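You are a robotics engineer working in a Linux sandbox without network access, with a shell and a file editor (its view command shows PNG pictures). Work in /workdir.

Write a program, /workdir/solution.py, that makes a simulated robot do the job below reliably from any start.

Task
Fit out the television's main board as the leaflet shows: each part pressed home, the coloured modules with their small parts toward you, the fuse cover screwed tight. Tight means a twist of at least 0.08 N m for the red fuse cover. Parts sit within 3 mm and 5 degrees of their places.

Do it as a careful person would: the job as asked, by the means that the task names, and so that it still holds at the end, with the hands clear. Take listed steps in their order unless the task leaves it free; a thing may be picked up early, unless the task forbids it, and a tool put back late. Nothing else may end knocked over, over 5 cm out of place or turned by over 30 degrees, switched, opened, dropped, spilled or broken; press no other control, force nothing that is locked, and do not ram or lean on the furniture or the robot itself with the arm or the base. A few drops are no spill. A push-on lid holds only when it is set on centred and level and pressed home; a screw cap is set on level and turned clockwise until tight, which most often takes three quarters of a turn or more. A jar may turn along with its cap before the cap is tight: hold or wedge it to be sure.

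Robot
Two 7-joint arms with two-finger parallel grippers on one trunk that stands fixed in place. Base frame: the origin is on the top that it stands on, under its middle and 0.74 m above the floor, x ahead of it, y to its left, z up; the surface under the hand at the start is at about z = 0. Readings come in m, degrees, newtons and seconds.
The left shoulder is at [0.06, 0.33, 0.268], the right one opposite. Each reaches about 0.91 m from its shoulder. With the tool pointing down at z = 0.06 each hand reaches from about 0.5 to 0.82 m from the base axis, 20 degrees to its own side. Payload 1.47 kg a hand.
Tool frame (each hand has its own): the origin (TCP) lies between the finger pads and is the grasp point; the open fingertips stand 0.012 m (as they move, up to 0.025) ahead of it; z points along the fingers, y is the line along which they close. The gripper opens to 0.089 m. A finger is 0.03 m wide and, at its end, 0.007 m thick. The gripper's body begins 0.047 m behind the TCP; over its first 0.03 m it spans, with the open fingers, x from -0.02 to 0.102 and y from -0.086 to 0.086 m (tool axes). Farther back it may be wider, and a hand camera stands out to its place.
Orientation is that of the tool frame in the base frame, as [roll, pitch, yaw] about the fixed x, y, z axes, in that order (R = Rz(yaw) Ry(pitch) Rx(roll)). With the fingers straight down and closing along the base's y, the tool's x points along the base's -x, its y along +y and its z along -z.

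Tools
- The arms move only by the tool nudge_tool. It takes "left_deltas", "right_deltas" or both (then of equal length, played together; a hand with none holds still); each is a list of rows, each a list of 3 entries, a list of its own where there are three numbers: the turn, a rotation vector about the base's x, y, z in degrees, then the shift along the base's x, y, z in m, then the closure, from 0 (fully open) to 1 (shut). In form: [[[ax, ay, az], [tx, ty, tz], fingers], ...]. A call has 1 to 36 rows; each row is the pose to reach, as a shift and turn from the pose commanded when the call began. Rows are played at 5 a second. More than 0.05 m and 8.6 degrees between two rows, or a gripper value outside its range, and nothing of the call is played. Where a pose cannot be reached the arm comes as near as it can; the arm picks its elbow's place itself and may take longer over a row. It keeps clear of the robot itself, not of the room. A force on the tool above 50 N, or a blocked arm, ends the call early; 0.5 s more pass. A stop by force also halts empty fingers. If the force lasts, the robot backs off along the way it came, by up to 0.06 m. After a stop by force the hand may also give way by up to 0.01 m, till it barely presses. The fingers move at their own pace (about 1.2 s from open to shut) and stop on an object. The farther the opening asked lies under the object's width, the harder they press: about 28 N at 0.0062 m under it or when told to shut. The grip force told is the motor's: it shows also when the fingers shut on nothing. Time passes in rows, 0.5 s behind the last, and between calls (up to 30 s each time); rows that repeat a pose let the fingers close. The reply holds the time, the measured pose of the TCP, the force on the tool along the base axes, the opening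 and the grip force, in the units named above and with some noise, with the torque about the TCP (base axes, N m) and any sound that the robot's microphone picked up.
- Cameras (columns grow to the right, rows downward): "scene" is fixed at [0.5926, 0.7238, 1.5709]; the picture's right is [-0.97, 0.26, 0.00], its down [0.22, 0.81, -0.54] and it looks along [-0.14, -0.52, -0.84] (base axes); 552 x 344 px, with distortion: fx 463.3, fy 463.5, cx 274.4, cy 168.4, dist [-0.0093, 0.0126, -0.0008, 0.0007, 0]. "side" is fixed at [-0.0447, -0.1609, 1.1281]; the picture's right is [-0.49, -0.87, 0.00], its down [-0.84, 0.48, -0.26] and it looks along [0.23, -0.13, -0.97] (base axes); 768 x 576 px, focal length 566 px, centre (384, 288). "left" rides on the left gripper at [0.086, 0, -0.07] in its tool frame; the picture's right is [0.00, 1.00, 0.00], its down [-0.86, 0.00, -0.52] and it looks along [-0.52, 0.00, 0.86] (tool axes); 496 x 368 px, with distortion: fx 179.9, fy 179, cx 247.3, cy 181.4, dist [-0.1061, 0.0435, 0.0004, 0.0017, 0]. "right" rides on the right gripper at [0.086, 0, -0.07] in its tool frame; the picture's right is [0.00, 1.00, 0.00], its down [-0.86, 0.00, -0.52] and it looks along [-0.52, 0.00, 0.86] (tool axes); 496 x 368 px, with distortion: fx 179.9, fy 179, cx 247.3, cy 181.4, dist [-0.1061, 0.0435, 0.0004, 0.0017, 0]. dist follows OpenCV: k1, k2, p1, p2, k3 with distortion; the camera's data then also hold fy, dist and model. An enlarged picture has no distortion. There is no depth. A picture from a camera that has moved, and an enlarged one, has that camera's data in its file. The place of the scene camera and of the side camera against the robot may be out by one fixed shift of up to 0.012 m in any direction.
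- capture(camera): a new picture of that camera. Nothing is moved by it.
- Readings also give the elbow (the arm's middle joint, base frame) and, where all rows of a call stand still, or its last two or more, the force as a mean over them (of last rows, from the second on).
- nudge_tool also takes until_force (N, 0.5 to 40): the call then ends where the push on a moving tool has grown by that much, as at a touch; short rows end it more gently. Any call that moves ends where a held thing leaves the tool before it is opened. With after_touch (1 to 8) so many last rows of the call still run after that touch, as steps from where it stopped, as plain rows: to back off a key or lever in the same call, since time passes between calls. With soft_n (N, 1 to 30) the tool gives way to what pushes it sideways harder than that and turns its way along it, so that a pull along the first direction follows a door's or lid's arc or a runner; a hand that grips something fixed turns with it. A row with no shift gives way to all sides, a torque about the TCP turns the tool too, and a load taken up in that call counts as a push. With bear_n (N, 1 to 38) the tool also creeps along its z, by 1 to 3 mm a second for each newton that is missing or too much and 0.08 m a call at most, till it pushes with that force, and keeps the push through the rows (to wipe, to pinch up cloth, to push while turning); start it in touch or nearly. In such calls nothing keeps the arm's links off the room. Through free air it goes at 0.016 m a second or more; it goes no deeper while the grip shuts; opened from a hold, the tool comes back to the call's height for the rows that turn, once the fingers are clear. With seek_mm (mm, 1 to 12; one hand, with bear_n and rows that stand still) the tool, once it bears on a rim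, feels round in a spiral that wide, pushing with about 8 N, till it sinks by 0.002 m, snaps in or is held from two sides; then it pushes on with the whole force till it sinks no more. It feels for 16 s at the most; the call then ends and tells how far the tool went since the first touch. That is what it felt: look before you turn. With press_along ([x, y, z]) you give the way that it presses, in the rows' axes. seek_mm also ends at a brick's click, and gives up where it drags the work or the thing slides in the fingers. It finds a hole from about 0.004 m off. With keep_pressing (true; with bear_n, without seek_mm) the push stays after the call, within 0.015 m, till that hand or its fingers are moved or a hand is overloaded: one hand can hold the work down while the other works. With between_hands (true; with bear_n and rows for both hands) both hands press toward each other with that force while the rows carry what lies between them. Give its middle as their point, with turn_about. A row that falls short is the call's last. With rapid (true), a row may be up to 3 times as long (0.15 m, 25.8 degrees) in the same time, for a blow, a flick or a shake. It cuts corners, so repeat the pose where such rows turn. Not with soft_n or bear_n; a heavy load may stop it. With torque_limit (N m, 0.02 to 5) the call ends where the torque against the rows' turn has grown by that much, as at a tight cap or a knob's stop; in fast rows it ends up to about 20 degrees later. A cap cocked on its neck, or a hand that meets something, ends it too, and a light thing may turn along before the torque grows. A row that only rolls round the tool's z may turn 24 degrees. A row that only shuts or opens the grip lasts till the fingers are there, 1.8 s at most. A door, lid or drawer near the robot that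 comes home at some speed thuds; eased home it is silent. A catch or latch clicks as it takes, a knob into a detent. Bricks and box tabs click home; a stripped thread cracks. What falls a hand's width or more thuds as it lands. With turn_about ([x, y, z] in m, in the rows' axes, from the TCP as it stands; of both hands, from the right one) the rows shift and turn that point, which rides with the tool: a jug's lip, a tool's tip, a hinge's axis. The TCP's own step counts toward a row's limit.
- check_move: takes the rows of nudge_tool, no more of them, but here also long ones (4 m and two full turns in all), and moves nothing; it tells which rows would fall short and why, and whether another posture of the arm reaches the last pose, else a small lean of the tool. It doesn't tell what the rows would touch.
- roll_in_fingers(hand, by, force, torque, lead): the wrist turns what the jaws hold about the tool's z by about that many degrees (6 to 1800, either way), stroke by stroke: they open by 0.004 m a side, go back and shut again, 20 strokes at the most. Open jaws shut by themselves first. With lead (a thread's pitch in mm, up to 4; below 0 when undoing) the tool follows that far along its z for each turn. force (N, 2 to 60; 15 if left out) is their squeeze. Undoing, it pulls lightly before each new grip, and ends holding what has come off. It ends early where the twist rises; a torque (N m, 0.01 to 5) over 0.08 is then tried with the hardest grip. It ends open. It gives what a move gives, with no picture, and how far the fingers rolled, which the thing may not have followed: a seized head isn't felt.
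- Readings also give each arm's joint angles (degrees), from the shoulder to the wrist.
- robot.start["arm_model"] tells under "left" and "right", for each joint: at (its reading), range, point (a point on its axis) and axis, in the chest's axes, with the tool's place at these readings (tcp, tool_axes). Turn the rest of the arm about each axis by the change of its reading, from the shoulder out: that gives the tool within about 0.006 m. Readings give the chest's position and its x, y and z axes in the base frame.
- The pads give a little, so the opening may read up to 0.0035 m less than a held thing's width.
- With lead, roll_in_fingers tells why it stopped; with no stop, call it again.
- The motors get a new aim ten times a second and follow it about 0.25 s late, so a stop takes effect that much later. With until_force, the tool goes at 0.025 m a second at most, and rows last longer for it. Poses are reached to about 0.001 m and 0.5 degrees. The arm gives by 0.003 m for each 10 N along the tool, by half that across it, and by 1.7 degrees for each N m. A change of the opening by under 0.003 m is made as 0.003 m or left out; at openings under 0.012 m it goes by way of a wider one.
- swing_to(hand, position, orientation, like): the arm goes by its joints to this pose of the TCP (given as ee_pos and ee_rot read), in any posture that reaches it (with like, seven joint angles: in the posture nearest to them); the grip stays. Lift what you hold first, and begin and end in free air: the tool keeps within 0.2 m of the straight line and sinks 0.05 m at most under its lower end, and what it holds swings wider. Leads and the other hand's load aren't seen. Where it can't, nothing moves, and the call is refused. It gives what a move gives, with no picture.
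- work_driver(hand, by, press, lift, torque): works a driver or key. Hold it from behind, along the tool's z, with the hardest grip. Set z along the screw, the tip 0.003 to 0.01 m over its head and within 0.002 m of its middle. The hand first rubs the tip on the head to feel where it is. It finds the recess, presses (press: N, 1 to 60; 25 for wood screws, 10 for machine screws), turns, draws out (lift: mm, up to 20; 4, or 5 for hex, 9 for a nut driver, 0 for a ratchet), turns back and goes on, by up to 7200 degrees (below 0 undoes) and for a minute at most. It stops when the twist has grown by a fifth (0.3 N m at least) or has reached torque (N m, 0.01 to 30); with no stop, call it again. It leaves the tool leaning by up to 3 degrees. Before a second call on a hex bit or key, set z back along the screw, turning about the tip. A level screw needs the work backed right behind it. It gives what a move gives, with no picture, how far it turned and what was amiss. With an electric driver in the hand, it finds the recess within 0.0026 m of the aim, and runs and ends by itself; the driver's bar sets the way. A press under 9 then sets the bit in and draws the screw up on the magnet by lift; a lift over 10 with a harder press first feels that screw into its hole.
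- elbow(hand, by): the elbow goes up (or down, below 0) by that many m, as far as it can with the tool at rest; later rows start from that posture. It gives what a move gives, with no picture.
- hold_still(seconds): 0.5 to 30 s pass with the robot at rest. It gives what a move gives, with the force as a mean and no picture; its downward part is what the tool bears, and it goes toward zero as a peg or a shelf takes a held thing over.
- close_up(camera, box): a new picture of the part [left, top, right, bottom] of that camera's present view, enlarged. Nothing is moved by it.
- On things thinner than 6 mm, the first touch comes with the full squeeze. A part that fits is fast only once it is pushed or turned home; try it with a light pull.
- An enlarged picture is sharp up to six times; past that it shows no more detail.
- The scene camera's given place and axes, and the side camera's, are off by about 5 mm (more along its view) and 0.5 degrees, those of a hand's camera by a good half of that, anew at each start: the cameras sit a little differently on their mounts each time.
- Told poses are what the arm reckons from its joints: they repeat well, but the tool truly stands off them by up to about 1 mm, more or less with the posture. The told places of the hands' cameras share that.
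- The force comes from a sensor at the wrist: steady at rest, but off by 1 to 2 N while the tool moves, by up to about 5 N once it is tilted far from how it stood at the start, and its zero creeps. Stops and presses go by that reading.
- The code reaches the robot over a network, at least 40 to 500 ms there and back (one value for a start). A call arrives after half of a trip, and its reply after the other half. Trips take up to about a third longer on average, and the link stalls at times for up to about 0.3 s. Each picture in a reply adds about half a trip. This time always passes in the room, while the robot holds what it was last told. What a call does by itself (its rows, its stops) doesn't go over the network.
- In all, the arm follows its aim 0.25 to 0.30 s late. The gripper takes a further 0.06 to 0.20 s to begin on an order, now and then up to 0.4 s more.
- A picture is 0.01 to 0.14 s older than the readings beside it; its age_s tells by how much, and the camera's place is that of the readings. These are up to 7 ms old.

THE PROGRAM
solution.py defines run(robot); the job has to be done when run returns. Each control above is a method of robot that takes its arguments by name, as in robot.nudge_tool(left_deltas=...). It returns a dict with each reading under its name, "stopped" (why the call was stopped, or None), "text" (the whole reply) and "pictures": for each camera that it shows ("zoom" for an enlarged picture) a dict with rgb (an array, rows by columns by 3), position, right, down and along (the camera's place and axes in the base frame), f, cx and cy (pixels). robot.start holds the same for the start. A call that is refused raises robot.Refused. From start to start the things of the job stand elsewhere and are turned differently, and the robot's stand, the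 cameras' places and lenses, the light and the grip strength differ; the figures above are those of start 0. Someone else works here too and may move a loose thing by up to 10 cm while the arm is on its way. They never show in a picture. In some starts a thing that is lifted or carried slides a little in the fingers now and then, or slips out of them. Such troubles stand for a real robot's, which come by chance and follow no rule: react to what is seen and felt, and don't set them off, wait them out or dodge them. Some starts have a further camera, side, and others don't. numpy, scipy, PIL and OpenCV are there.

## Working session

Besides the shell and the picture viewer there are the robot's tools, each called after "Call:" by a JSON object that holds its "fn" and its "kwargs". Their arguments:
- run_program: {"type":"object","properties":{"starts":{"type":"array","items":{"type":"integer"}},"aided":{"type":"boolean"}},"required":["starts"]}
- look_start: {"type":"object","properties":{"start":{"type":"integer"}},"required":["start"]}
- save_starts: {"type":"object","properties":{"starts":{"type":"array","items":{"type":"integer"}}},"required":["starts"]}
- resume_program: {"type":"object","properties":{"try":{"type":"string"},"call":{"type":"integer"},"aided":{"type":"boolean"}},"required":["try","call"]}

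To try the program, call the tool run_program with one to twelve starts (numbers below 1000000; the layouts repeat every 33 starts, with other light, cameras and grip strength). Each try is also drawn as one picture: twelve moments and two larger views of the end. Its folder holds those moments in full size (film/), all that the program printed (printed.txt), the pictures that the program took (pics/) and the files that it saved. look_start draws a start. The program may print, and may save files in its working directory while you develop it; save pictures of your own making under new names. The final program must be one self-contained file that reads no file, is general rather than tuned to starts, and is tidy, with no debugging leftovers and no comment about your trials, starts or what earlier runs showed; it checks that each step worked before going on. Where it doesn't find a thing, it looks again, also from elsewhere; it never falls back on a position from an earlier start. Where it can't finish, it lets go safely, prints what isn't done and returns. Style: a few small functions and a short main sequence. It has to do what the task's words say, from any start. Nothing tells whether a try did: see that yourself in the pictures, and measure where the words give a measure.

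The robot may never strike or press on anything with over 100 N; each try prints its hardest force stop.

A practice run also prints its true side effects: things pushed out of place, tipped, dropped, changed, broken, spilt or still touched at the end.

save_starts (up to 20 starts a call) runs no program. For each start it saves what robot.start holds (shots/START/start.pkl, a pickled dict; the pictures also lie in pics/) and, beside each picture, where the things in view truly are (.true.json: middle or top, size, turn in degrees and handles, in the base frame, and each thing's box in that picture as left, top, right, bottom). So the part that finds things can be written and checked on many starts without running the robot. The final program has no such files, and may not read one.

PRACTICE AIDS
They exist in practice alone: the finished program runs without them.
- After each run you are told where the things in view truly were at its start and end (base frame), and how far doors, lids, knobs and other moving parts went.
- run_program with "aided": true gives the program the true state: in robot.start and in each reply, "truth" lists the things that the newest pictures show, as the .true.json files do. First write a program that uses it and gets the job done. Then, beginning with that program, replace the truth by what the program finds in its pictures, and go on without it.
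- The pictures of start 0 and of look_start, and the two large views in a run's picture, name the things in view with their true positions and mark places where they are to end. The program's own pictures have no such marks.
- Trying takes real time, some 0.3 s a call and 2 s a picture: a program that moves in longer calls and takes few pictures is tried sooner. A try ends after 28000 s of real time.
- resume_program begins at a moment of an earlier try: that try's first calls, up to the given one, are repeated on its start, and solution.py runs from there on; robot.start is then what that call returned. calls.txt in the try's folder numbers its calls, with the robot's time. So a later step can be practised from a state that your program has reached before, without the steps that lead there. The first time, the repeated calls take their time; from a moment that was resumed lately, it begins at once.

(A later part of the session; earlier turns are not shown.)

```bash
cd /workdir; pkill -f ways.py; wc -l src/*; cat src/60_plan*
```

```text
   14 src/00_head.py
  161 src/10_geometry.py
  118 src/15_models.py
   21 src/16_palette.py
  121 src/20_arm.py
  127 src/25_clearance.py
  177 src/30_vision.py
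  201 src/35_search.py
  121 src/40_motion.py
  130 src/50_cell.py
  142 src/55_survey.py
  218 src/60_plan.py
  101 src/70_handle.py
  134 src/75_fasten.py
   88 src/80_job.py
   13 src/90_main.py
 1887 total
# ---------------------------------------------------------------- planning how to move a part

PAD = 30 * MM
STEEPEST = 76           # degrees that the tool may lean as it takes or leaves a part on the bench
ASIDE = 3               # in place of a number of stopovers: the part is only to be got out into the open
COLUMN = np.array([0, 6, 12, 20, 30, 42, 56, 75]) * MM
BARE_BENCH = Obstacles([([block(WOOD, 4000, 4000, (-40, 0))], np.eye(4))], [])


def lean_of(T):
    return angle(T[..., :3, 2], -Z)


def contact_patch(corners):
    """A part's width along y, and a grid over what flat fingers touch on both of those sides."""
    sides = [corners[sign * corners[:, 1] > (sign * corners[:, 1]).max() - 0.6 * MM] for sign in (1, -1)]
    low, high = np.max([side.min(0) for side in sides], 0), np.min([side.max(0) for side in sides], 0)
    xs, zs = (np.linspace(low[k], high[k], 2 + int((high[k] - low[k]) / (2 * MM))) for k in (0, 2))
    return round(np.ptp(corners[:, 1]), 4), lattice(xs, [(low[1] + high[1]) / 2], zs)


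def grips(kind):
    """Firm ways to take a part: the tool's pose in its frame, the width held, a cost and a number for the direction."""
    frames = [*(kind.spins[:6] if kind.round else (np.eye(4), turn(Z, 90))), turn(X, 90)]
    for direction, (frame, lean, flip) in enumerate(itertools.product(frames, range(0, 360, 15), (0, 180))):
        width, patch = contact_patch(kind.corners @ frame[:3, :3])
        axes = (frame @ turn(Y, lean) @ turn(Z, flip))[:3, :3]
        points = apply(frame, patch) @ axes
        places = [(points[:, 0].mean() + aside, points[:, 2].min() + depth)
                  for aside, depth, _ in lattice((0, 6, -6), (9, 12, 15, 19, 24)) * MM]
        if kind.thin and frame is frames[0]:
            places += corner_places(kind, patch, axes)
        for x, tip in places:
            held = points[(np.abs(points[:, 0] - x) < PAD / 2) & (points[:, 2] < tip)]
            firm = np.sqrt(held.var(0).sum()) if len(held) else 0
            if firm > (1.5 if kind.thin else 2) * MM and tip < points[:, 2].max() + 9 * MM:
                cost = 3 * MM / firm + 12 * np.linalg.norm(held.mean(0) - kind.middle @ axes)
                cost += 20 * abs(x - points[:, 0].mean())
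                yield pose(axes @ [x, points[0, 1], tip - tip_ahead(width)], axes), width, cost, direction


def corner_places(kind, patch, axes):
    """Where the fingers' ends are, along the tool's x and z, when a corner of them all but meets the bench.

    That is how a thin part that lies flat is taken.
    """
    down = X * np.sign(axes[0, 2])
    corners = lattice([down[0] * (kind.half[0] - 1.1 * MM)], [0], np.unique(patch[:, 2])) @ axes
    return [(x - np.sign(down @ axes[:, 0]) * (PAD + MM) / 2, tip) for x, _, tip in corners]


def pinches(kind, T):
    """Makeshift ways to take a part where it lies, from any heading, given as for grips."""
    for direction, (yaw, lean, _) in enumerate(lattice(range(0, 360, 10), range(-60, 61, 15))):
        axes = T[:3, :3].T @ (turn(Z, yaw) @ DOWN @ turn(Y, lean))[:3, :3]
        width, middle = np.ceil(np.ptp(kind.corners @ axes[:, 1]) / (2 * MM)) * 2 * MM, kind.middle @ axes
        for aside, beyond, _ in lattice((0, 6, -6, 12, -12), (8, 3, -2)) * MM:
            cost = 10 * (width - 2 * kind.half.min()) + 30 * abs(aside) + 40 * (8 * MM - beyond)
            if width < WIDEST - 14 * MM:
                yield pose(axes @ (middle + [aside, 0, beyond - tip_ahead(width)]), axes), width, cost, direction


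def leeway_for(kind, stopovers):
    """The least clearance for the fingers."""
    return (0.7 if stopovers == ASIDE or kind.thin else 2) * MM


def squeeze(obstacles, poses, widths, least):
    """How tight it is to come down to each tool pose and shut there (inf if too tight), and the opening to come with."""
    costs, openings = np.full(len(poses), np.inf), np.zeros(len(poses))
    for width in np.unique(widths):
        some = np.flatnonzero((widths == width) & (lean_of(poses) < STEEPEST) & (np.abs(poses[:, 2, 1]) < 0.6))
        gaps = obstacles.hand_gaps(poses[some], hand_balls(width))
        for play, extra in ((1.5 * MM + least, 0.4), (7 * MM, 0)):
            for height in COLUMN:
                some, gaps = some[gaps > least], gaps[gaps > least]
                gaps = np.minimum(gaps, obstacles.hand_gaps(backed_off(poses[some], height), hand_balls(width + 2 * play)))
            cost = np.where(gaps > least, extra + 80 * np.maximum(0, 5 * MM - gaps), np.inf)
            better = cost < costs[some]
            costs[some[better]], openings[some[better]] = cost[better], width + 2 * play
    return costs, openings


@dataclass
class Grasp:
    tool: np.ndarray    # the tool's pose in the part's frame
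    width: float


@dataclass
class Stance:
    cost: float
    joints: np.ndarray  # the posture at cruising height
    opening: float
    pose: np.ndarray    # of the part


@dataclass
class Move:
    arm: Arm
    grasp: Grasp
    take: Stance
    put: Stance
    stopovers: int      # how often the part has still to be taken anew


def stopover_rests(kind):
    """How a part may be left on the bench; a thin one would topple if it were stood up."""
    return LYING[:2] + UPRIGHT * (not kind.thin)


@cache
def grip_table(kind):
    """The grips' columns, and how tight each is on a bare bench: at the last stopover and at an earlier one."""
    tools, widths, costs, directions = map(np.array, zip(*grips(kind)))
    rests = [T @ tools for T in resting(kind, [0 * Z], stopover_rests(kind), 360)]
    tight = np.array([squeeze(BARE_BENCH, T, widths, leeway_for(kind, 1))[0] + (lean_of(T) / 110) ** 2
                      + np.where(np.abs(T[:, 2, 1]) < 0.3, 0, np.inf) for T in rests])
    return tools, widths, costs, directions, (tight.min(0) if kind.thin else tight[2], tight.min(0))


def open_spots(cell, part, seat, whim):
    """A few places on the bench with room all round, near the part's way to its seat."""
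    places = apply(cell.board, lattice(np.arange(-330, 380, 20), np.arange(-520, 480, 20)) * MM) * [1, 1, 0]
    things = Obstacles([(STAND, np.eye(4)), (SURROUNDS + TRAYS + FRAME, cell.board), (LEAFLET, cell.leaflet),
                        *cell.hulls(but=part)], MAST)
    room = things.gaps(places[:, None] + 5 * MM * Z, np.array([part.kind.radius + 15 * MM]))
    costs = (12 * (FAR - room) + 10 * (room < 0) + 15 * np.maximum(0, 0.17 - places[:, 0]) + 0.3 * whim * RNG.random(len(room))
             + 0.6 * sum(np.linalg.norm(places - end, axis=1) for end in (part.middle, seat[:3, 3])))
    for _ in range(14):
        spot = places[costs.argmin()]
        costs[np.linalg.norm(places - spot, axis=1) < 70 * MM] = np.inf
        yield spot


class Planner:
    """Finds how to bring a part to its seat, by way of other rests on the bench where one grasp won't do.

    With some whim it strays from the best choices, so that a second attempt differs from the first.
    """

    def __init__(self, cell, part, seat, whim):
        kind = self.kind = part.kind
        self.arms, self.start, self.whim, self.seats = cell.arms, part.pose, whim, seat @ kind.spins
        self.obstacles = {arm: cell.obstacles(arm, cell.hulls(but=part)) for arm in cell.arms}
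        self.things = Obstacles(cell.fixtures() + cell.hulls(but=part), MAST)
        tools, widths, costs, directions, tight = grip_table(kind)
        upright, seated = lean_of(tools) < kind.lean, costs + np.inf
        seated[upright] = (lean_of(tools[upright]) / 22) ** 2 + np.min(
            [squeeze(self.things, seat @ tools[upright], widths[upright], 2 * MM)[0] for seat in self.seats[:2]], 0)
        costs = costs + whim * RNG.random(len(costs))
        self.grips = [(tools, widths, costs + extra, directions) for extra in (seated, *tight)]
        spots = list(open_spots(cell, part, seat, whim))
        self.stops = resting(kind, spots, stopover_rests(kind), 30)
        self.asides = resting(kind, spots, [pose(axes=part.pose[:3, :3])], 30)
        self.onwards = {}

    def onward(self, stop, stopovers):
        """The next move from a stop, or None; only so many stops are thought through."""
        if (stop, stopovers) not in self.onwards and len(self.onwards) < 120:
            self.onwards[stop, stopovers] = self.move(self.stops[stop], stopovers, enough=1)
        return self.onwards.get((stop, stopovers))

    def stance(self, arm, T, grasp, tight, opening, near):
        """How the arm comes down to the part's pose T from the posture near; None if it can't."""
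        hand = hand_balls(opening, apply(inverse(grasp.tool), self.kind.corners[::3]))
        top = aloft(T @ grasp.tool, hand)
        gap = self.obstacles[arm].hand_gaps([top], hand)[0]
        if gap > 4 * MM and not arm.shuns(top) and not arm.shuns(T @ grasp.tool):
            reach = reachable(arm.side, [top, T @ grasp.tool], hand_balls(opening), self.obstacles[arm], near)
            return reach and Stance(tight + reach[0] + 150 * max(0, SAFE - gap), reach[1], opening, T)

    def delivery(self, arm, grasp, near, stopovers):
        """The best stance to end a carry with, or None."""
        goals = (self.seats, self.stops, self.stops, self.asides)[stopovers]
        tools = goals @ grasp.tool
        fit = np.flatnonzero((np.abs(tools[:, 2, 1]) < 0.3) & ((goals[:, 2, 2] > 0.9) | (stopovers > 1) | self.kind.thin))
        widths = np.full(len(fit), grasp.width)
        tight, openings = squeeze(self.things, tools[fit], widths, leeway_for(self.kind, stopovers))
        tight += 0.6 * fit / len(goals) * (stopovers > 0)
        stances = []
        for k in np.argsort(tight)[:min(60, np.isfinite(tight).sum())]:
            stance = self.stance(arm, goals[fit[k]], grasp, tight[k], openings[k], near)
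            if stance and (stopovers != 2 or self.onward(fit[k], 1)):
                stances.append((stance, fit[k]))
            if len(stances) >= (12, 10, 2, 6)[stopovers]:
                break
        stances.sort(key=lambda option: option[0].cost)
        return next((stance for stance, stop in stances if stopovers != 1 or self.onward(stop, 0)), None)

    def move(self, start, stopovers, enough):
        """The best move from the pose start after which the part has to be taken anew so many times, or None."""
        table = self.grips[stopovers] if stopovers < ASIDE else [np.array(c) for c in zip(*pinches(self.kind, start))]
        tools, widths, costs, directions = (column[np.isfinite(table[2])] for column in table)
        poses = start @ tools
        tight, openings = squeeze(self.things, poses, widths, leeway_for(self.kind, stopovers))
        costs = costs + tight + (lean_of(poses) / 70) ** 2 + 2 * poses[:, 2, 1] ** 2
        order = np.argsort(costs + self.whim * RNG.random(len(costs)))[:np.isfinite(tight).sum()]
        order = order[np.sort(np.unique(directions[order], return_index=True)[1])]
        takes = []
        for k, arm in itertools.product(order, self.arms):
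            grasp = Grasp(tools[k], widths[k])
            if len(takes) < 8 and (take := self.stance(arm, start, grasp, costs[k], openings[k], arm.joints)):
                takes.append((take, arm, grasp))
        moves = (Move(arm, grasp, take, put, stopovers) for take, arm, grasp in sorted(takes, key=lambda take: take[0].cost)
                 if (put := self.delivery(arm, grasp, take.joints, stopovers)))
        return min(itertools.islice(moves, enough), key=lambda move: move.take.cost + move.put.cost, default=None)

    def first_move(self, options=(0, 1, 2, ASIDE)):
        return next(filter(None, (self.move(self.start, option, (4, 2, 1, 2)[option]) for option in options)), None)

    def move_on(self, arm, options=(0, 1, 2, ASIDE)):
        """Where the arm should bring the part that it holds already."""
        for stopovers in options:
            if stopovers or lean_of(arm.grasp.tool) < self.kind.lean + 8:
                if put := self.delivery(arm, arm.grasp, arm.joints, stopovers):
                    return Move(arm, arm.grasp, None, put, stopovers)
        return None
```

```bash
cd /workdir; cat dev/ways.py; cat src/00_head* src/10_geometry* src/15_models*
```

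```text
"""Planner and way finder on the layouts, with the parts where they start or dropped at random: ways.py [d] starts"""
from cover import *
def way(cell,arm,a,b,hand):
    air=cell.airspace(arm)
    for attempt in range(6):
        w=find_way(arm.side,a,b,hand,air,RNG,attempt>1)
        if w: return attempt
    FAILS.append((arm.side,a,b,hand,air)); return None
def test(s):
    global FAILS; FAILS=[]; cell=world(s,0); line=''; t0=time.time(); rng=np.random.default_rng(s)
    for kind,at in STEPS:
        seat=cell.board@pose(np.r_[at,kind.seat]*MM); part=next((p for p in cell.parts if p.kind is kind and not p.home),None)
        if part is None: part=Part(kind,seat,True); cell.parts.append(part); continue
        if 't' in sys.argv and not kind.thin: part.pose,part.home=seat,True; continue
        if 'd' in sys.argv:
            things=Obstacles(cell.fixtures()+cell.hulls(but=part),MAST)
            for _ in range(200):
                f=rng.random(); p=(part.middle*f+seat[:3,3]*(1-f)+rng.normal(size=3)*.05)*[1,1,0]
                foot=floor_under([(TABLE+TRAYS+FRAME,cell.board)],p[None])[0]
                Ts=resting(kind,foot,LYING[:2] if rng.random()<.8 or kind in (FUSE,*MODULES.values()) else UPRIGHT+UPSIDE_DOWN+LYING[2:],5); T=Ts[rng.integers(len(Ts))]
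                if things.gaps(apply(pose(1*MM*Z)@T,kind.skin.points)[None],np.zeros(len(kind.skin.points)))[0]>0: part.pose=T@(pose(Z*.038)@turn(Y,5*np.sign(T[2,0]))@pose(-Z*.038) if kind is not FUSE and kind.thin else np.eye(4)); break
        where=(part.middle*1e3).round().astype(int).tolist(); rel=(apply(inverse(cell.board),part.middle)*1e3).round().astype(int).tolist(); trail=''
        for a in cell.arms: a.barred.clear()
        for rounds in range(8):
            m=Planner(cell,part,seat,0.3*(rounds//4)).first_move()
            if m is None: trail+='N'; break
            arm=m.arm
            if way(cell,arm,PARKED,m.take.joints,OPEN_HAND) is None: trail+='t'; arm.barred.append(tool_pose(arm.side,m.take.joints)); continue
            hand=hand_balls(m.grasp.width,apply(inverse(m.grasp.tool),kind.skin.points[::5]))
            if way(cell,arm,m.take.joints,m.put.joints,hand) is None: trail+='p'; arm.barred.append(tool_pose(arm.side,m.put.joints)); continue
            trail+=str(m.stopovers)+('(%s%d/%d)'%(arm.side[0],lean_of(part.pose@m.grasp.tool),lean_of(m.put.pose@m.grasp.tool)) if V else ''); part.pose=m.put.pose
            if not m.stopovers or trail.count('3')>2 and not V: break
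        if trail not in('0','10','210'): line+='\n     %s %s %s %s'%(kind.name,where,rel,trail)
        part.pose,part.home=seat,True
    print(s,'%.0fs'%(time.time()-t0),line,flush=True); return FAILS
if __name__=='__main__':
    from multiprocessing import Pool
    S=[int(a) for a in sys.argv[1:] if a.isdigit()] or range(33)
    pickle.dump(sum(Pool(2).map(test,S,1),[]),open('/tmp/fails%s.pkl'%('d'*('d' in sys.argv)),'wb'))
"""Fit out the television's main board in the leaflet's order."""
import itertools
import math
from collections import Counter
from contextlib import suppress
from dataclasses import dataclass
from functools import cache, cached_property

import cv2
import numpy as np
from scipy.optimize import least_squares
from scipy.sparse.csgraph import dijkstra
from scipy.spatial.distance import cdist
from scipy.spatial.transform import Rotation
# ---------------------------------------------------------------- poses and solids

MM = 0.001
X, Y, Z = np.eye(3)


def unit(v):
    return v / np.maximum(np.linalg.norm(v, axis=-1, keepdims=True), 1e-12)


def pose(at=(0, 0, 0), axes=np.eye(3)):
    out = np.eye(4)
    out[:3, :3], out[:3, 3] = axes, at
    return out


def turn(axis, degrees):
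    return pose(axes=Rotation.from_rotvec(np.radians(degrees) * np.asarray(axis)).as_matrix())


def inverse(T):
    return pose(-T[:3, :3].T @ T[:3, 3], T[:3, :3].T)


def apply(T, points):
    return np.asarray(points) @ T[:3, :3].T + T[:3, 3]


def displaced(T, step):
    """T shifted by step[:3] and turned about its own origin by the rotation vector step[3:], in outer axes."""
    return pose(T[:3, 3] + step[:3], Rotation.from_rotvec(step[3:]).as_matrix() @ T[:3, :3])


def step_between(A, B):
    return np.r_[B[:3, 3] - A[:3, 3], Rotation.from_matrix(B[:3, :3] @ A[:3, :3].T).as_rotvec()]


def spread(shift_mm, degrees, axes=np.eye(3), pivot=np.zeros(3)):
    """How far a pose may be out: a column for each of three shifts along the axes and three turns about them."""
    ways = np.block([[axes, np.cross(pivot, axes.T).T], [0 * axes, axes]])
    return ways * (np.r_[np.ones(3) * shift_mm * MM, np.radians(np.ones(3) * degrees)] + 1e-6)


def angle(a, b):
    """Degrees between unit vectors."""
    return np.degrees(np.arccos(np.clip((a * b).sum(-1), -1, 1)))


def lattice(xs, ys, zs=(0.0,)):
    return np.array(list(itertools.product(xs, ys, zs)))


def around(centre, radius):
    """Points all round the centre."""
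    return centre + radius * unit(lattice(*[(-1, 0, 1)] * 3))


class Solid:
    """A convex body between two polygons (mm), with its faces for ray casting and its edges for matching."""

    def __init__(self, colour, low, high, bevel=0.0, smooth=False):
        self.colour, self.bevel, self.smooth = colour, bevel * MM, smooth
        low, high = np.array(low, float) * MM, np.array(high, float) * MM
        self.corners = np.vstack([low, high])
        self.middle = (self.corners.min(0) + self.corners.max(0)) / 2
        self.half = np.ptp(self.corners, axis=0) / 2
        n = len(low)
        sides = unit(np.cross(np.roll(low, -1, 0) - low, high - low))
        lid = unit(np.cross(low[1] - low[0], low[2] - low[1]))
        self.normals = np.vstack([sides, -lid, lid])
        self.offsets = (self.normals * np.vstack([low, low[0], high[0]])).sum(1)
        rows = []
        for i in range(n):
            j = (i + 1) % n
            for a, b, face, soft in ((low[i], low[j], -lid, 0), (high[i], high[j], lid, 0),
                                     (low[i], high[i], sides[i - 1], smooth)):
                count = int(np.clip(np.round(np.linalg.norm(b - a) / (2 * MM)), smooth, 30))
                rows += [np.r_[a + (b - a) * (k + 0.5) / count, unit(b - a), sides[i], face, soft]
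                         for k in range(count)]
        self.edges = np.reshape(rows, (-1, 13))

    def shifted(self, by):
        return Solid(self.colour, *np.split(self.corners / MM + by, 2), self.bevel / MM, self.smooth)

    def depth(self, eye, rays):
        """Where each ray enters, in units of its length; inf for a miss."""
        slope = rays @ self.normals.T
        reach = (self.offsets - self.normals @ eye) / np.where(np.abs(slope) < 1e-12, 1e-12, slope)
        enter = np.where(slope <= -1e-12, reach, -np.inf).max(1)
        leave = np.where(slope > -1e-12, reach, np.inf).min(1)
        return np.where((enter <= leave) & (enter > 0), enter, np.inf)

    def outline(self, eye):
        """Points and directions of the edges that face the eye, and which of them are contours."""
        point, along, one, other, soft = np.split(self.edges, [3, 6, 9, 12], axis=1)
        faces = [((eye - point) * normal).sum(1) > 0 for normal in (one, other)]
        contour = faces[0] != faces[1]
        keep = contour | (faces[0] & (soft[:, 0] == 0))
        outward = unit(np.cross(along, eye - point))
        outward *= np.sign((outward * (one + other)).sum(1, keepdims=True))
        outward = np.where(contour[:, None], outward, unit(one + other))
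        core = (one + other) / (1 + (one * other).sum(1, keepdims=True))
        return point[keep], (self.bevel * (outward - core))[keep], along[keep], contour[keep]


def span(extent):
    return (-extent / 2, extent / 2) if np.isscalar(extent) else extent


def block(colour, x, y, z, at=(0, 0), bevel=0.0):
    """A box; each extent is a range, or a size about the middle."""
    (x0, x1), (y0, y1) = np.add(span(x), at[0]), np.add(span(y), at[1])
    low, high = ([(x0, y0, h), (x1, y0, h), (x1, y1, h), (x0, y1, h)] for h in span(z))
    return Solid(colour, low, high, bevel)


def drum(colour, diameter, z, at=(0, 0), bevel=0.0, top=None):
    """An upright cylinder, or a cone that narrows to the diameter top."""
    angles = np.arange(24) * np.pi / 12
    circle = np.c_[np.cos(angles), np.sin(angles)] * 1.004 / 2
    low, high = (np.c_[circle * d + at, np.full(24, h)] for d, h in zip((diameter, top or diameter), z))
    return Solid(colour, low, high, bevel, smooth=True)


def paint(solid):
    """A patch of colour that has no edges to match."""
    solid.edges = np.empty((0, 13))
    return solid


def cast(bodies, eye, rays):
    """Depth and colour of the first solid on each ray; bodies are (solids, pose) pairs."""
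    depth, colour = np.full(len(rays), np.inf), np.full(len(rays), -1)
    lengths = np.linalg.norm(rays, axis=1)
    for solids, T in bodies:
        start, ways = apply(inverse(T), eye), rays @ T[:3, :3]
        for solid in solids:
            to = solid.middle - start
            near = np.flatnonzero(to @ to - (ways @ to / lengths) ** 2 <= solid.half @ solid.half)
            found = solid.depth(start, ways[near])
            first = found < depth[near]
            depth[near[first]], colour[near[first]] = found[first], solid.colour
    return depth, colour


class Skin:
    """Points spread evenly over what shows of some solids from six sides; each stands for the same area."""

    def __init__(self, solids, count=400):
        corners = np.vstack([solid.corners for solid in solids])
        low, size = corners.min(0), np.ptp(corners, axis=0)
        self.area, rows = 2 * size @ np.roll(size, 1) / count, []
        for normal in (X, Y, Z, -X, -Y, -Z):
            counts = np.where(normal, 1, np.ceil(size / np.sqrt(self.area))).astype(int)
            eye = low + size / 2 + 50 * normal
            rays = low + size * (np.array(list(np.ndindex(*counts))) + 0.5) / counts - eye
            depth, colour = cast([(solids, np.eye(4))], eye, rays)
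            hit = np.isfinite(depth)
            rows.append(np.c_[eye + rays[hit] * depth[hit, None], np.tile(normal, (hit.sum(), 1)), colour[hit]])
        self.points, self.normals, colours = np.split(np.vstack(rows), [3, 6], axis=1)
        self.colours = colours[:, 0].astype(int)
# ---------------------------------------------------------------- the parts and the bench, in mm
# A part's frame lies in the middle of its foot: x across its thickness, y along its width, z up.

WOOD, SLATE, CIRCUIT, PAPER, BLACK, METAL, WHITE, RED, ORANGE, COPPER, YELLOW, GREEN, BLUE, UNKNOWN = range(14)


@dataclass(eq=False)
class Kind:
    name: str
    solids: list
    socket: list
    marks: tuple = ()           # details that tell its ends apart
    seat: float = 29.0          # height of its foot once home
    mouth: float = 37.0         # height of its foot where it first meets the board's fittings
    entry: float = 7.0          # how near it is to its seat once it is surely inside its socket
    lean: float = 16.0          # degrees that the tool may lean as it puts the part in
    ways: int = 2               # how many ways round it may go in
    push: float = 38.0          # newtons that it is pressed with at most
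    snaps: bool = True          # whether it is heard to go home

    def __post_init__(self):
        corners = np.vstack([solid.corners for solid in self.solids])
        self.middle = Z * corners[:, 2].max() / 2
        self.half = np.abs(corners - self.middle).max(0)
        self.corners, self.radius = corners, np.linalg.norm(corners - self.middle, axis=1).max()
        self.hull = block(UNKNOWN, *(2 * self.half[:2] / MM + 2), (0, 2 * self.half[2] / MM + 1))
        self.skin = Skin(self.solids)
        self.round, self.thin = self.ways > 2, self.half[0] < 7 * MM
        self.bulk = np.prod(2 * self.half / MM) ** (2 / 3)      # about the area of one side, in square mm
        self.spins = np.array([turn(Z, 360 * way / self.ways) for way in range(self.ways)])


@dataclass(eq=False)
class Part:
    kind: Kind
    pose: np.ndarray
    home: bool = False

    @property
    def middle(self):
        return apply(self.pose, self.kind.middle)

    def overlaps(self, other):
        return (np.abs(apply(inverse(other.pose), self.middle) - other.kind.middle) < other.kind.half + 2 * MM).all()


def collar(colour, x, y, wall=2.4, top=37):
    """A socket's frame; the hollow is drawn as a thin lid."""
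    return [block(colour, x, y, (29, top)), block(UNKNOWN, x - 2 * wall, y - 2 * wall, (top, top + 0.02))]


def ring(colour, outer, inner, top):
    return [drum(colour, outer, (29, top)), drum(UNKNOWN, inner, (top, top + 0.02))]


def module(name, colour):
    small_parts = paint(block(UNKNOWN, (-0.9, -0.8), 42, (13, 38)))
    return Kind(f"{name} module", [block(colour, 12, 46, (39.2, 49), bevel=1.2), block(colour, 1.6, 44.2, (12, 39.2)),
                                   block(colour, 7, 44.2, (7, 12), bevel=0.4), block(YELLOW, 5, 36.5, (0, 7), bevel=1.1),
                                   small_parts], collar(colour, 11.6, 44, wall=2.7), lean=46, ways=1)


MODULES = {name: module(name, colour) for name, colour in
           dict(blue=BLUE, yellow=YELLOW, red=RED, white=WHITE, green=GREEN).items()}
FLYBACK = Kind("flyback transformer",
               [drum(BLACK, 32, (7, 47.8)), drum(BLACK, 32, (47.8, 51), top=26), drum(RED, 12, (51, 58)),
                drum(RED, 12, (58, 60), top=8), block(YELLOW, 17, 23, (0, 7), bevel=0.8),
                *(block(BLACK, 10.5, 10, (10, 45.7), at=(0, y), bevel=1.2) for y in (-18, 18))],
               collar(BLACK, 23.6, 29.6))
SINK = Kind("heat sink", [block(METAL, 9, 18, (0, 34)), paint(block(METAL, 3, 31, (0, 34))),
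                          *(block(METAL, 18, 1.2, (0, 34), at=(0, y)) for y in (-15.4, -12.2, -9, 9, 12.2, 15.4))],
            [block(METAL, 4.3, 10.2, (29, 48.8))], marks=(block(UNKNOWN, 6.4, 12.4, (-0.05, 0)),), mouth=49)
CAN = Kind("shield can", [block(COPPER, 25.4, 55.4, (0, 55), bevel=0.3)], collar(METAL, 30.4, 60.6, wall=1.9, top=34.2),
           marks=tuple(drum(BLACK, 3.6, (55, 55.05), at=(0, y)) for y in (-13.8, 0, 13.8)),
           mouth=79, entry=2.5, push=20, snaps=False)
CAPACITOR = Kind("capacitor", [drum(BLUE, 24.5, (0, 41.8), bevel=1), drum(METAL, 19, (41.8, 42))],
                 ring(METAL, 32, 25.8, 39), mouth=39, ways=12)
TUNER = Kind("tuner", [block(METAL, 18, 54, (6.5, 46.6), bevel=0.5), block(YELLOW, 7.3, 44.5, (0, 6.5), bevel=0.8)],
             collar(BLACK, 13.6, 51.7))
RELAY = Kind("relay", [block(ORANGE, 17.6, 21.6, (11.5, 35), bevel=1.2), block(BLACK, 18, 22, (7, 11.5), bevel=0.5),
                       block(YELLOW, 11.5, 14.5, (0, 7), bevel=0.8)], collar(BLACK, 17.7, 21.4))
FUSE = Kind("fuse", [drum(WHITE, 6, (6, 26)), *(drum(METAL, 6.3, z, bevel=0.5) for z in ((0, 6), (26, 32)))],
            ring(BLACK, 13.9, 6.7, 48), seat=30, mouth=48, entry=2.5, lean=61, ways=12, push=12, snaps=False)
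COVER = Kind("fuse cover", [drum(RED, 23.2, (0, 27.5))], [], marks=(drum(UNKNOWN, 15, (-0.05, 0)),),
             seat=41.5, mouth=62, entry=10, lean=1, ways=12, push=3, snaps=False)
POWER = Kind("power transformer",
             [block(BLACK, 16.3, 44, (7, 45)), block(YELLOW, 35.5, 28.8, (14.4, 37.3), bevel=3),
              block(YELLOW, 20.5, 26.5, (0, 7), bevel=0.8),
              *(block(BLACK, 35.6, 31.5, z) for z in ((7, 8.6), (12.7, 14.4), (37.3, 39.1)))], collar(BLACK, 27.7, 33.7))

# The leaflet's steps, with each socket's place from the middle of the board.
STEPS = [(MODULES["blue"], (72.6, -8.9)), (MODULES["yellow"], (72.6, 58.3)), (MODULES["red"], (72.6, 125.4)),
         (FLYBACK, (72.6, -128.1)), (SINK, (72.6, -70.0)), (SINK, (5.5, -22.0)),
         (MODULES["white"], (5.5, 45.2)), (MODULES["green"], (5.5, 122.2)), (CAN, (5.5, 45.2)), (CAN, (5.5, 122.2)),
         (CAPACITOR, (5.5, -78.1)), (CAPACITOR, (5.5, -130.2)), (TUNER, (-65.6, 120.1)),
         (RELAY, (-65.6, 54.9)), (RELAY, (-65.6, 7.9)), (FUSE, (-65.6, -45.2)), (COVER, (-65.6, -45.2)),
         (POWER, (-65.6, -118.3))]
KINDS = Counter(kind for kind, _ in STEPS)

FRAME = [block(CIRCUIT, 211, 331, (27, 29)),
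         *(block(BLUE, 221, 16.5, (0, 32), at=(0, y), bevel=0.8) for y in (-173.7, 173.7)),
         *(block(BLUE, 221, 16, (0, 27), at=(0, y)) for y in (-158, 158)),
         *(drum(METAL, 16, (32, 36.5), at=(x, y), bevel=0.6) for x in (-98.3, 98.3) for y in (-169.3, 169.3))]
SOCKETS = [solid.shifted((*at, 0)) for kind, at in STEPS for solid in kind.socket]
BOARD = FRAME + SOCKETS
TRAYS = [block(SLATE, (-99.5, 75.3), (237, 418), (0, 6)), block(SLATE, (-99.5, 36), (-416, -238), (0, 6))]
NESTS = [*(block(SLATE, 13, 47, (6, 13.5), at) for at in ((-13, 282), (47, 282), (-13, 368), (47, 368), (-73, 368))),
         *(block(SLATE, 22, 26, (6, 13.5), at=(-72.5, y)) for y in (-268, -325)),
         block(SLATE, 16, 55, (6, 13.5), at=(-73, 282)), block(SLATE, 28, 33, (6, 13.5), at=(-2, -277)),
         block(SLATE, 32, 37, (6, 13.5), at=(-2, -366.5)), drum(SLATE, 16, (6, 18.5), at=(-73, -385))]
RACKS = [(list(MODULES.values()), [(-13, 282, 7), (47, 282, 7), (-13, 368, 7), (47, 368, 7), (-73, 368, 7)]),
         ([FUSE], [(-73, -385, 6)])]
TABLE = [block(WOOD, (-415, 435), (-575, 1500), (-40, 0))]
SURROUNDS = [block(UNKNOWN, (430, 600), (-700, 1500), (0, 1500)), block(UNKNOWN, (-900, 600), (-700, -570), (0, 1500)),
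             block(UNKNOWN, (-130, 170), (505, 1200), (0, 25)), block(UNKNOWN, (140, 435), (650, 1300), (0, 300))]
# The leaflet on its stand, in a frame that leans back as it does.
LEAFLET = [Solid(PAPER, *([(0, y, 0), (168, y, 91), (0, y, 302)] for y in (210, -210)))]
LEAFLET_LEAN = turn(Y, 28.5)
```

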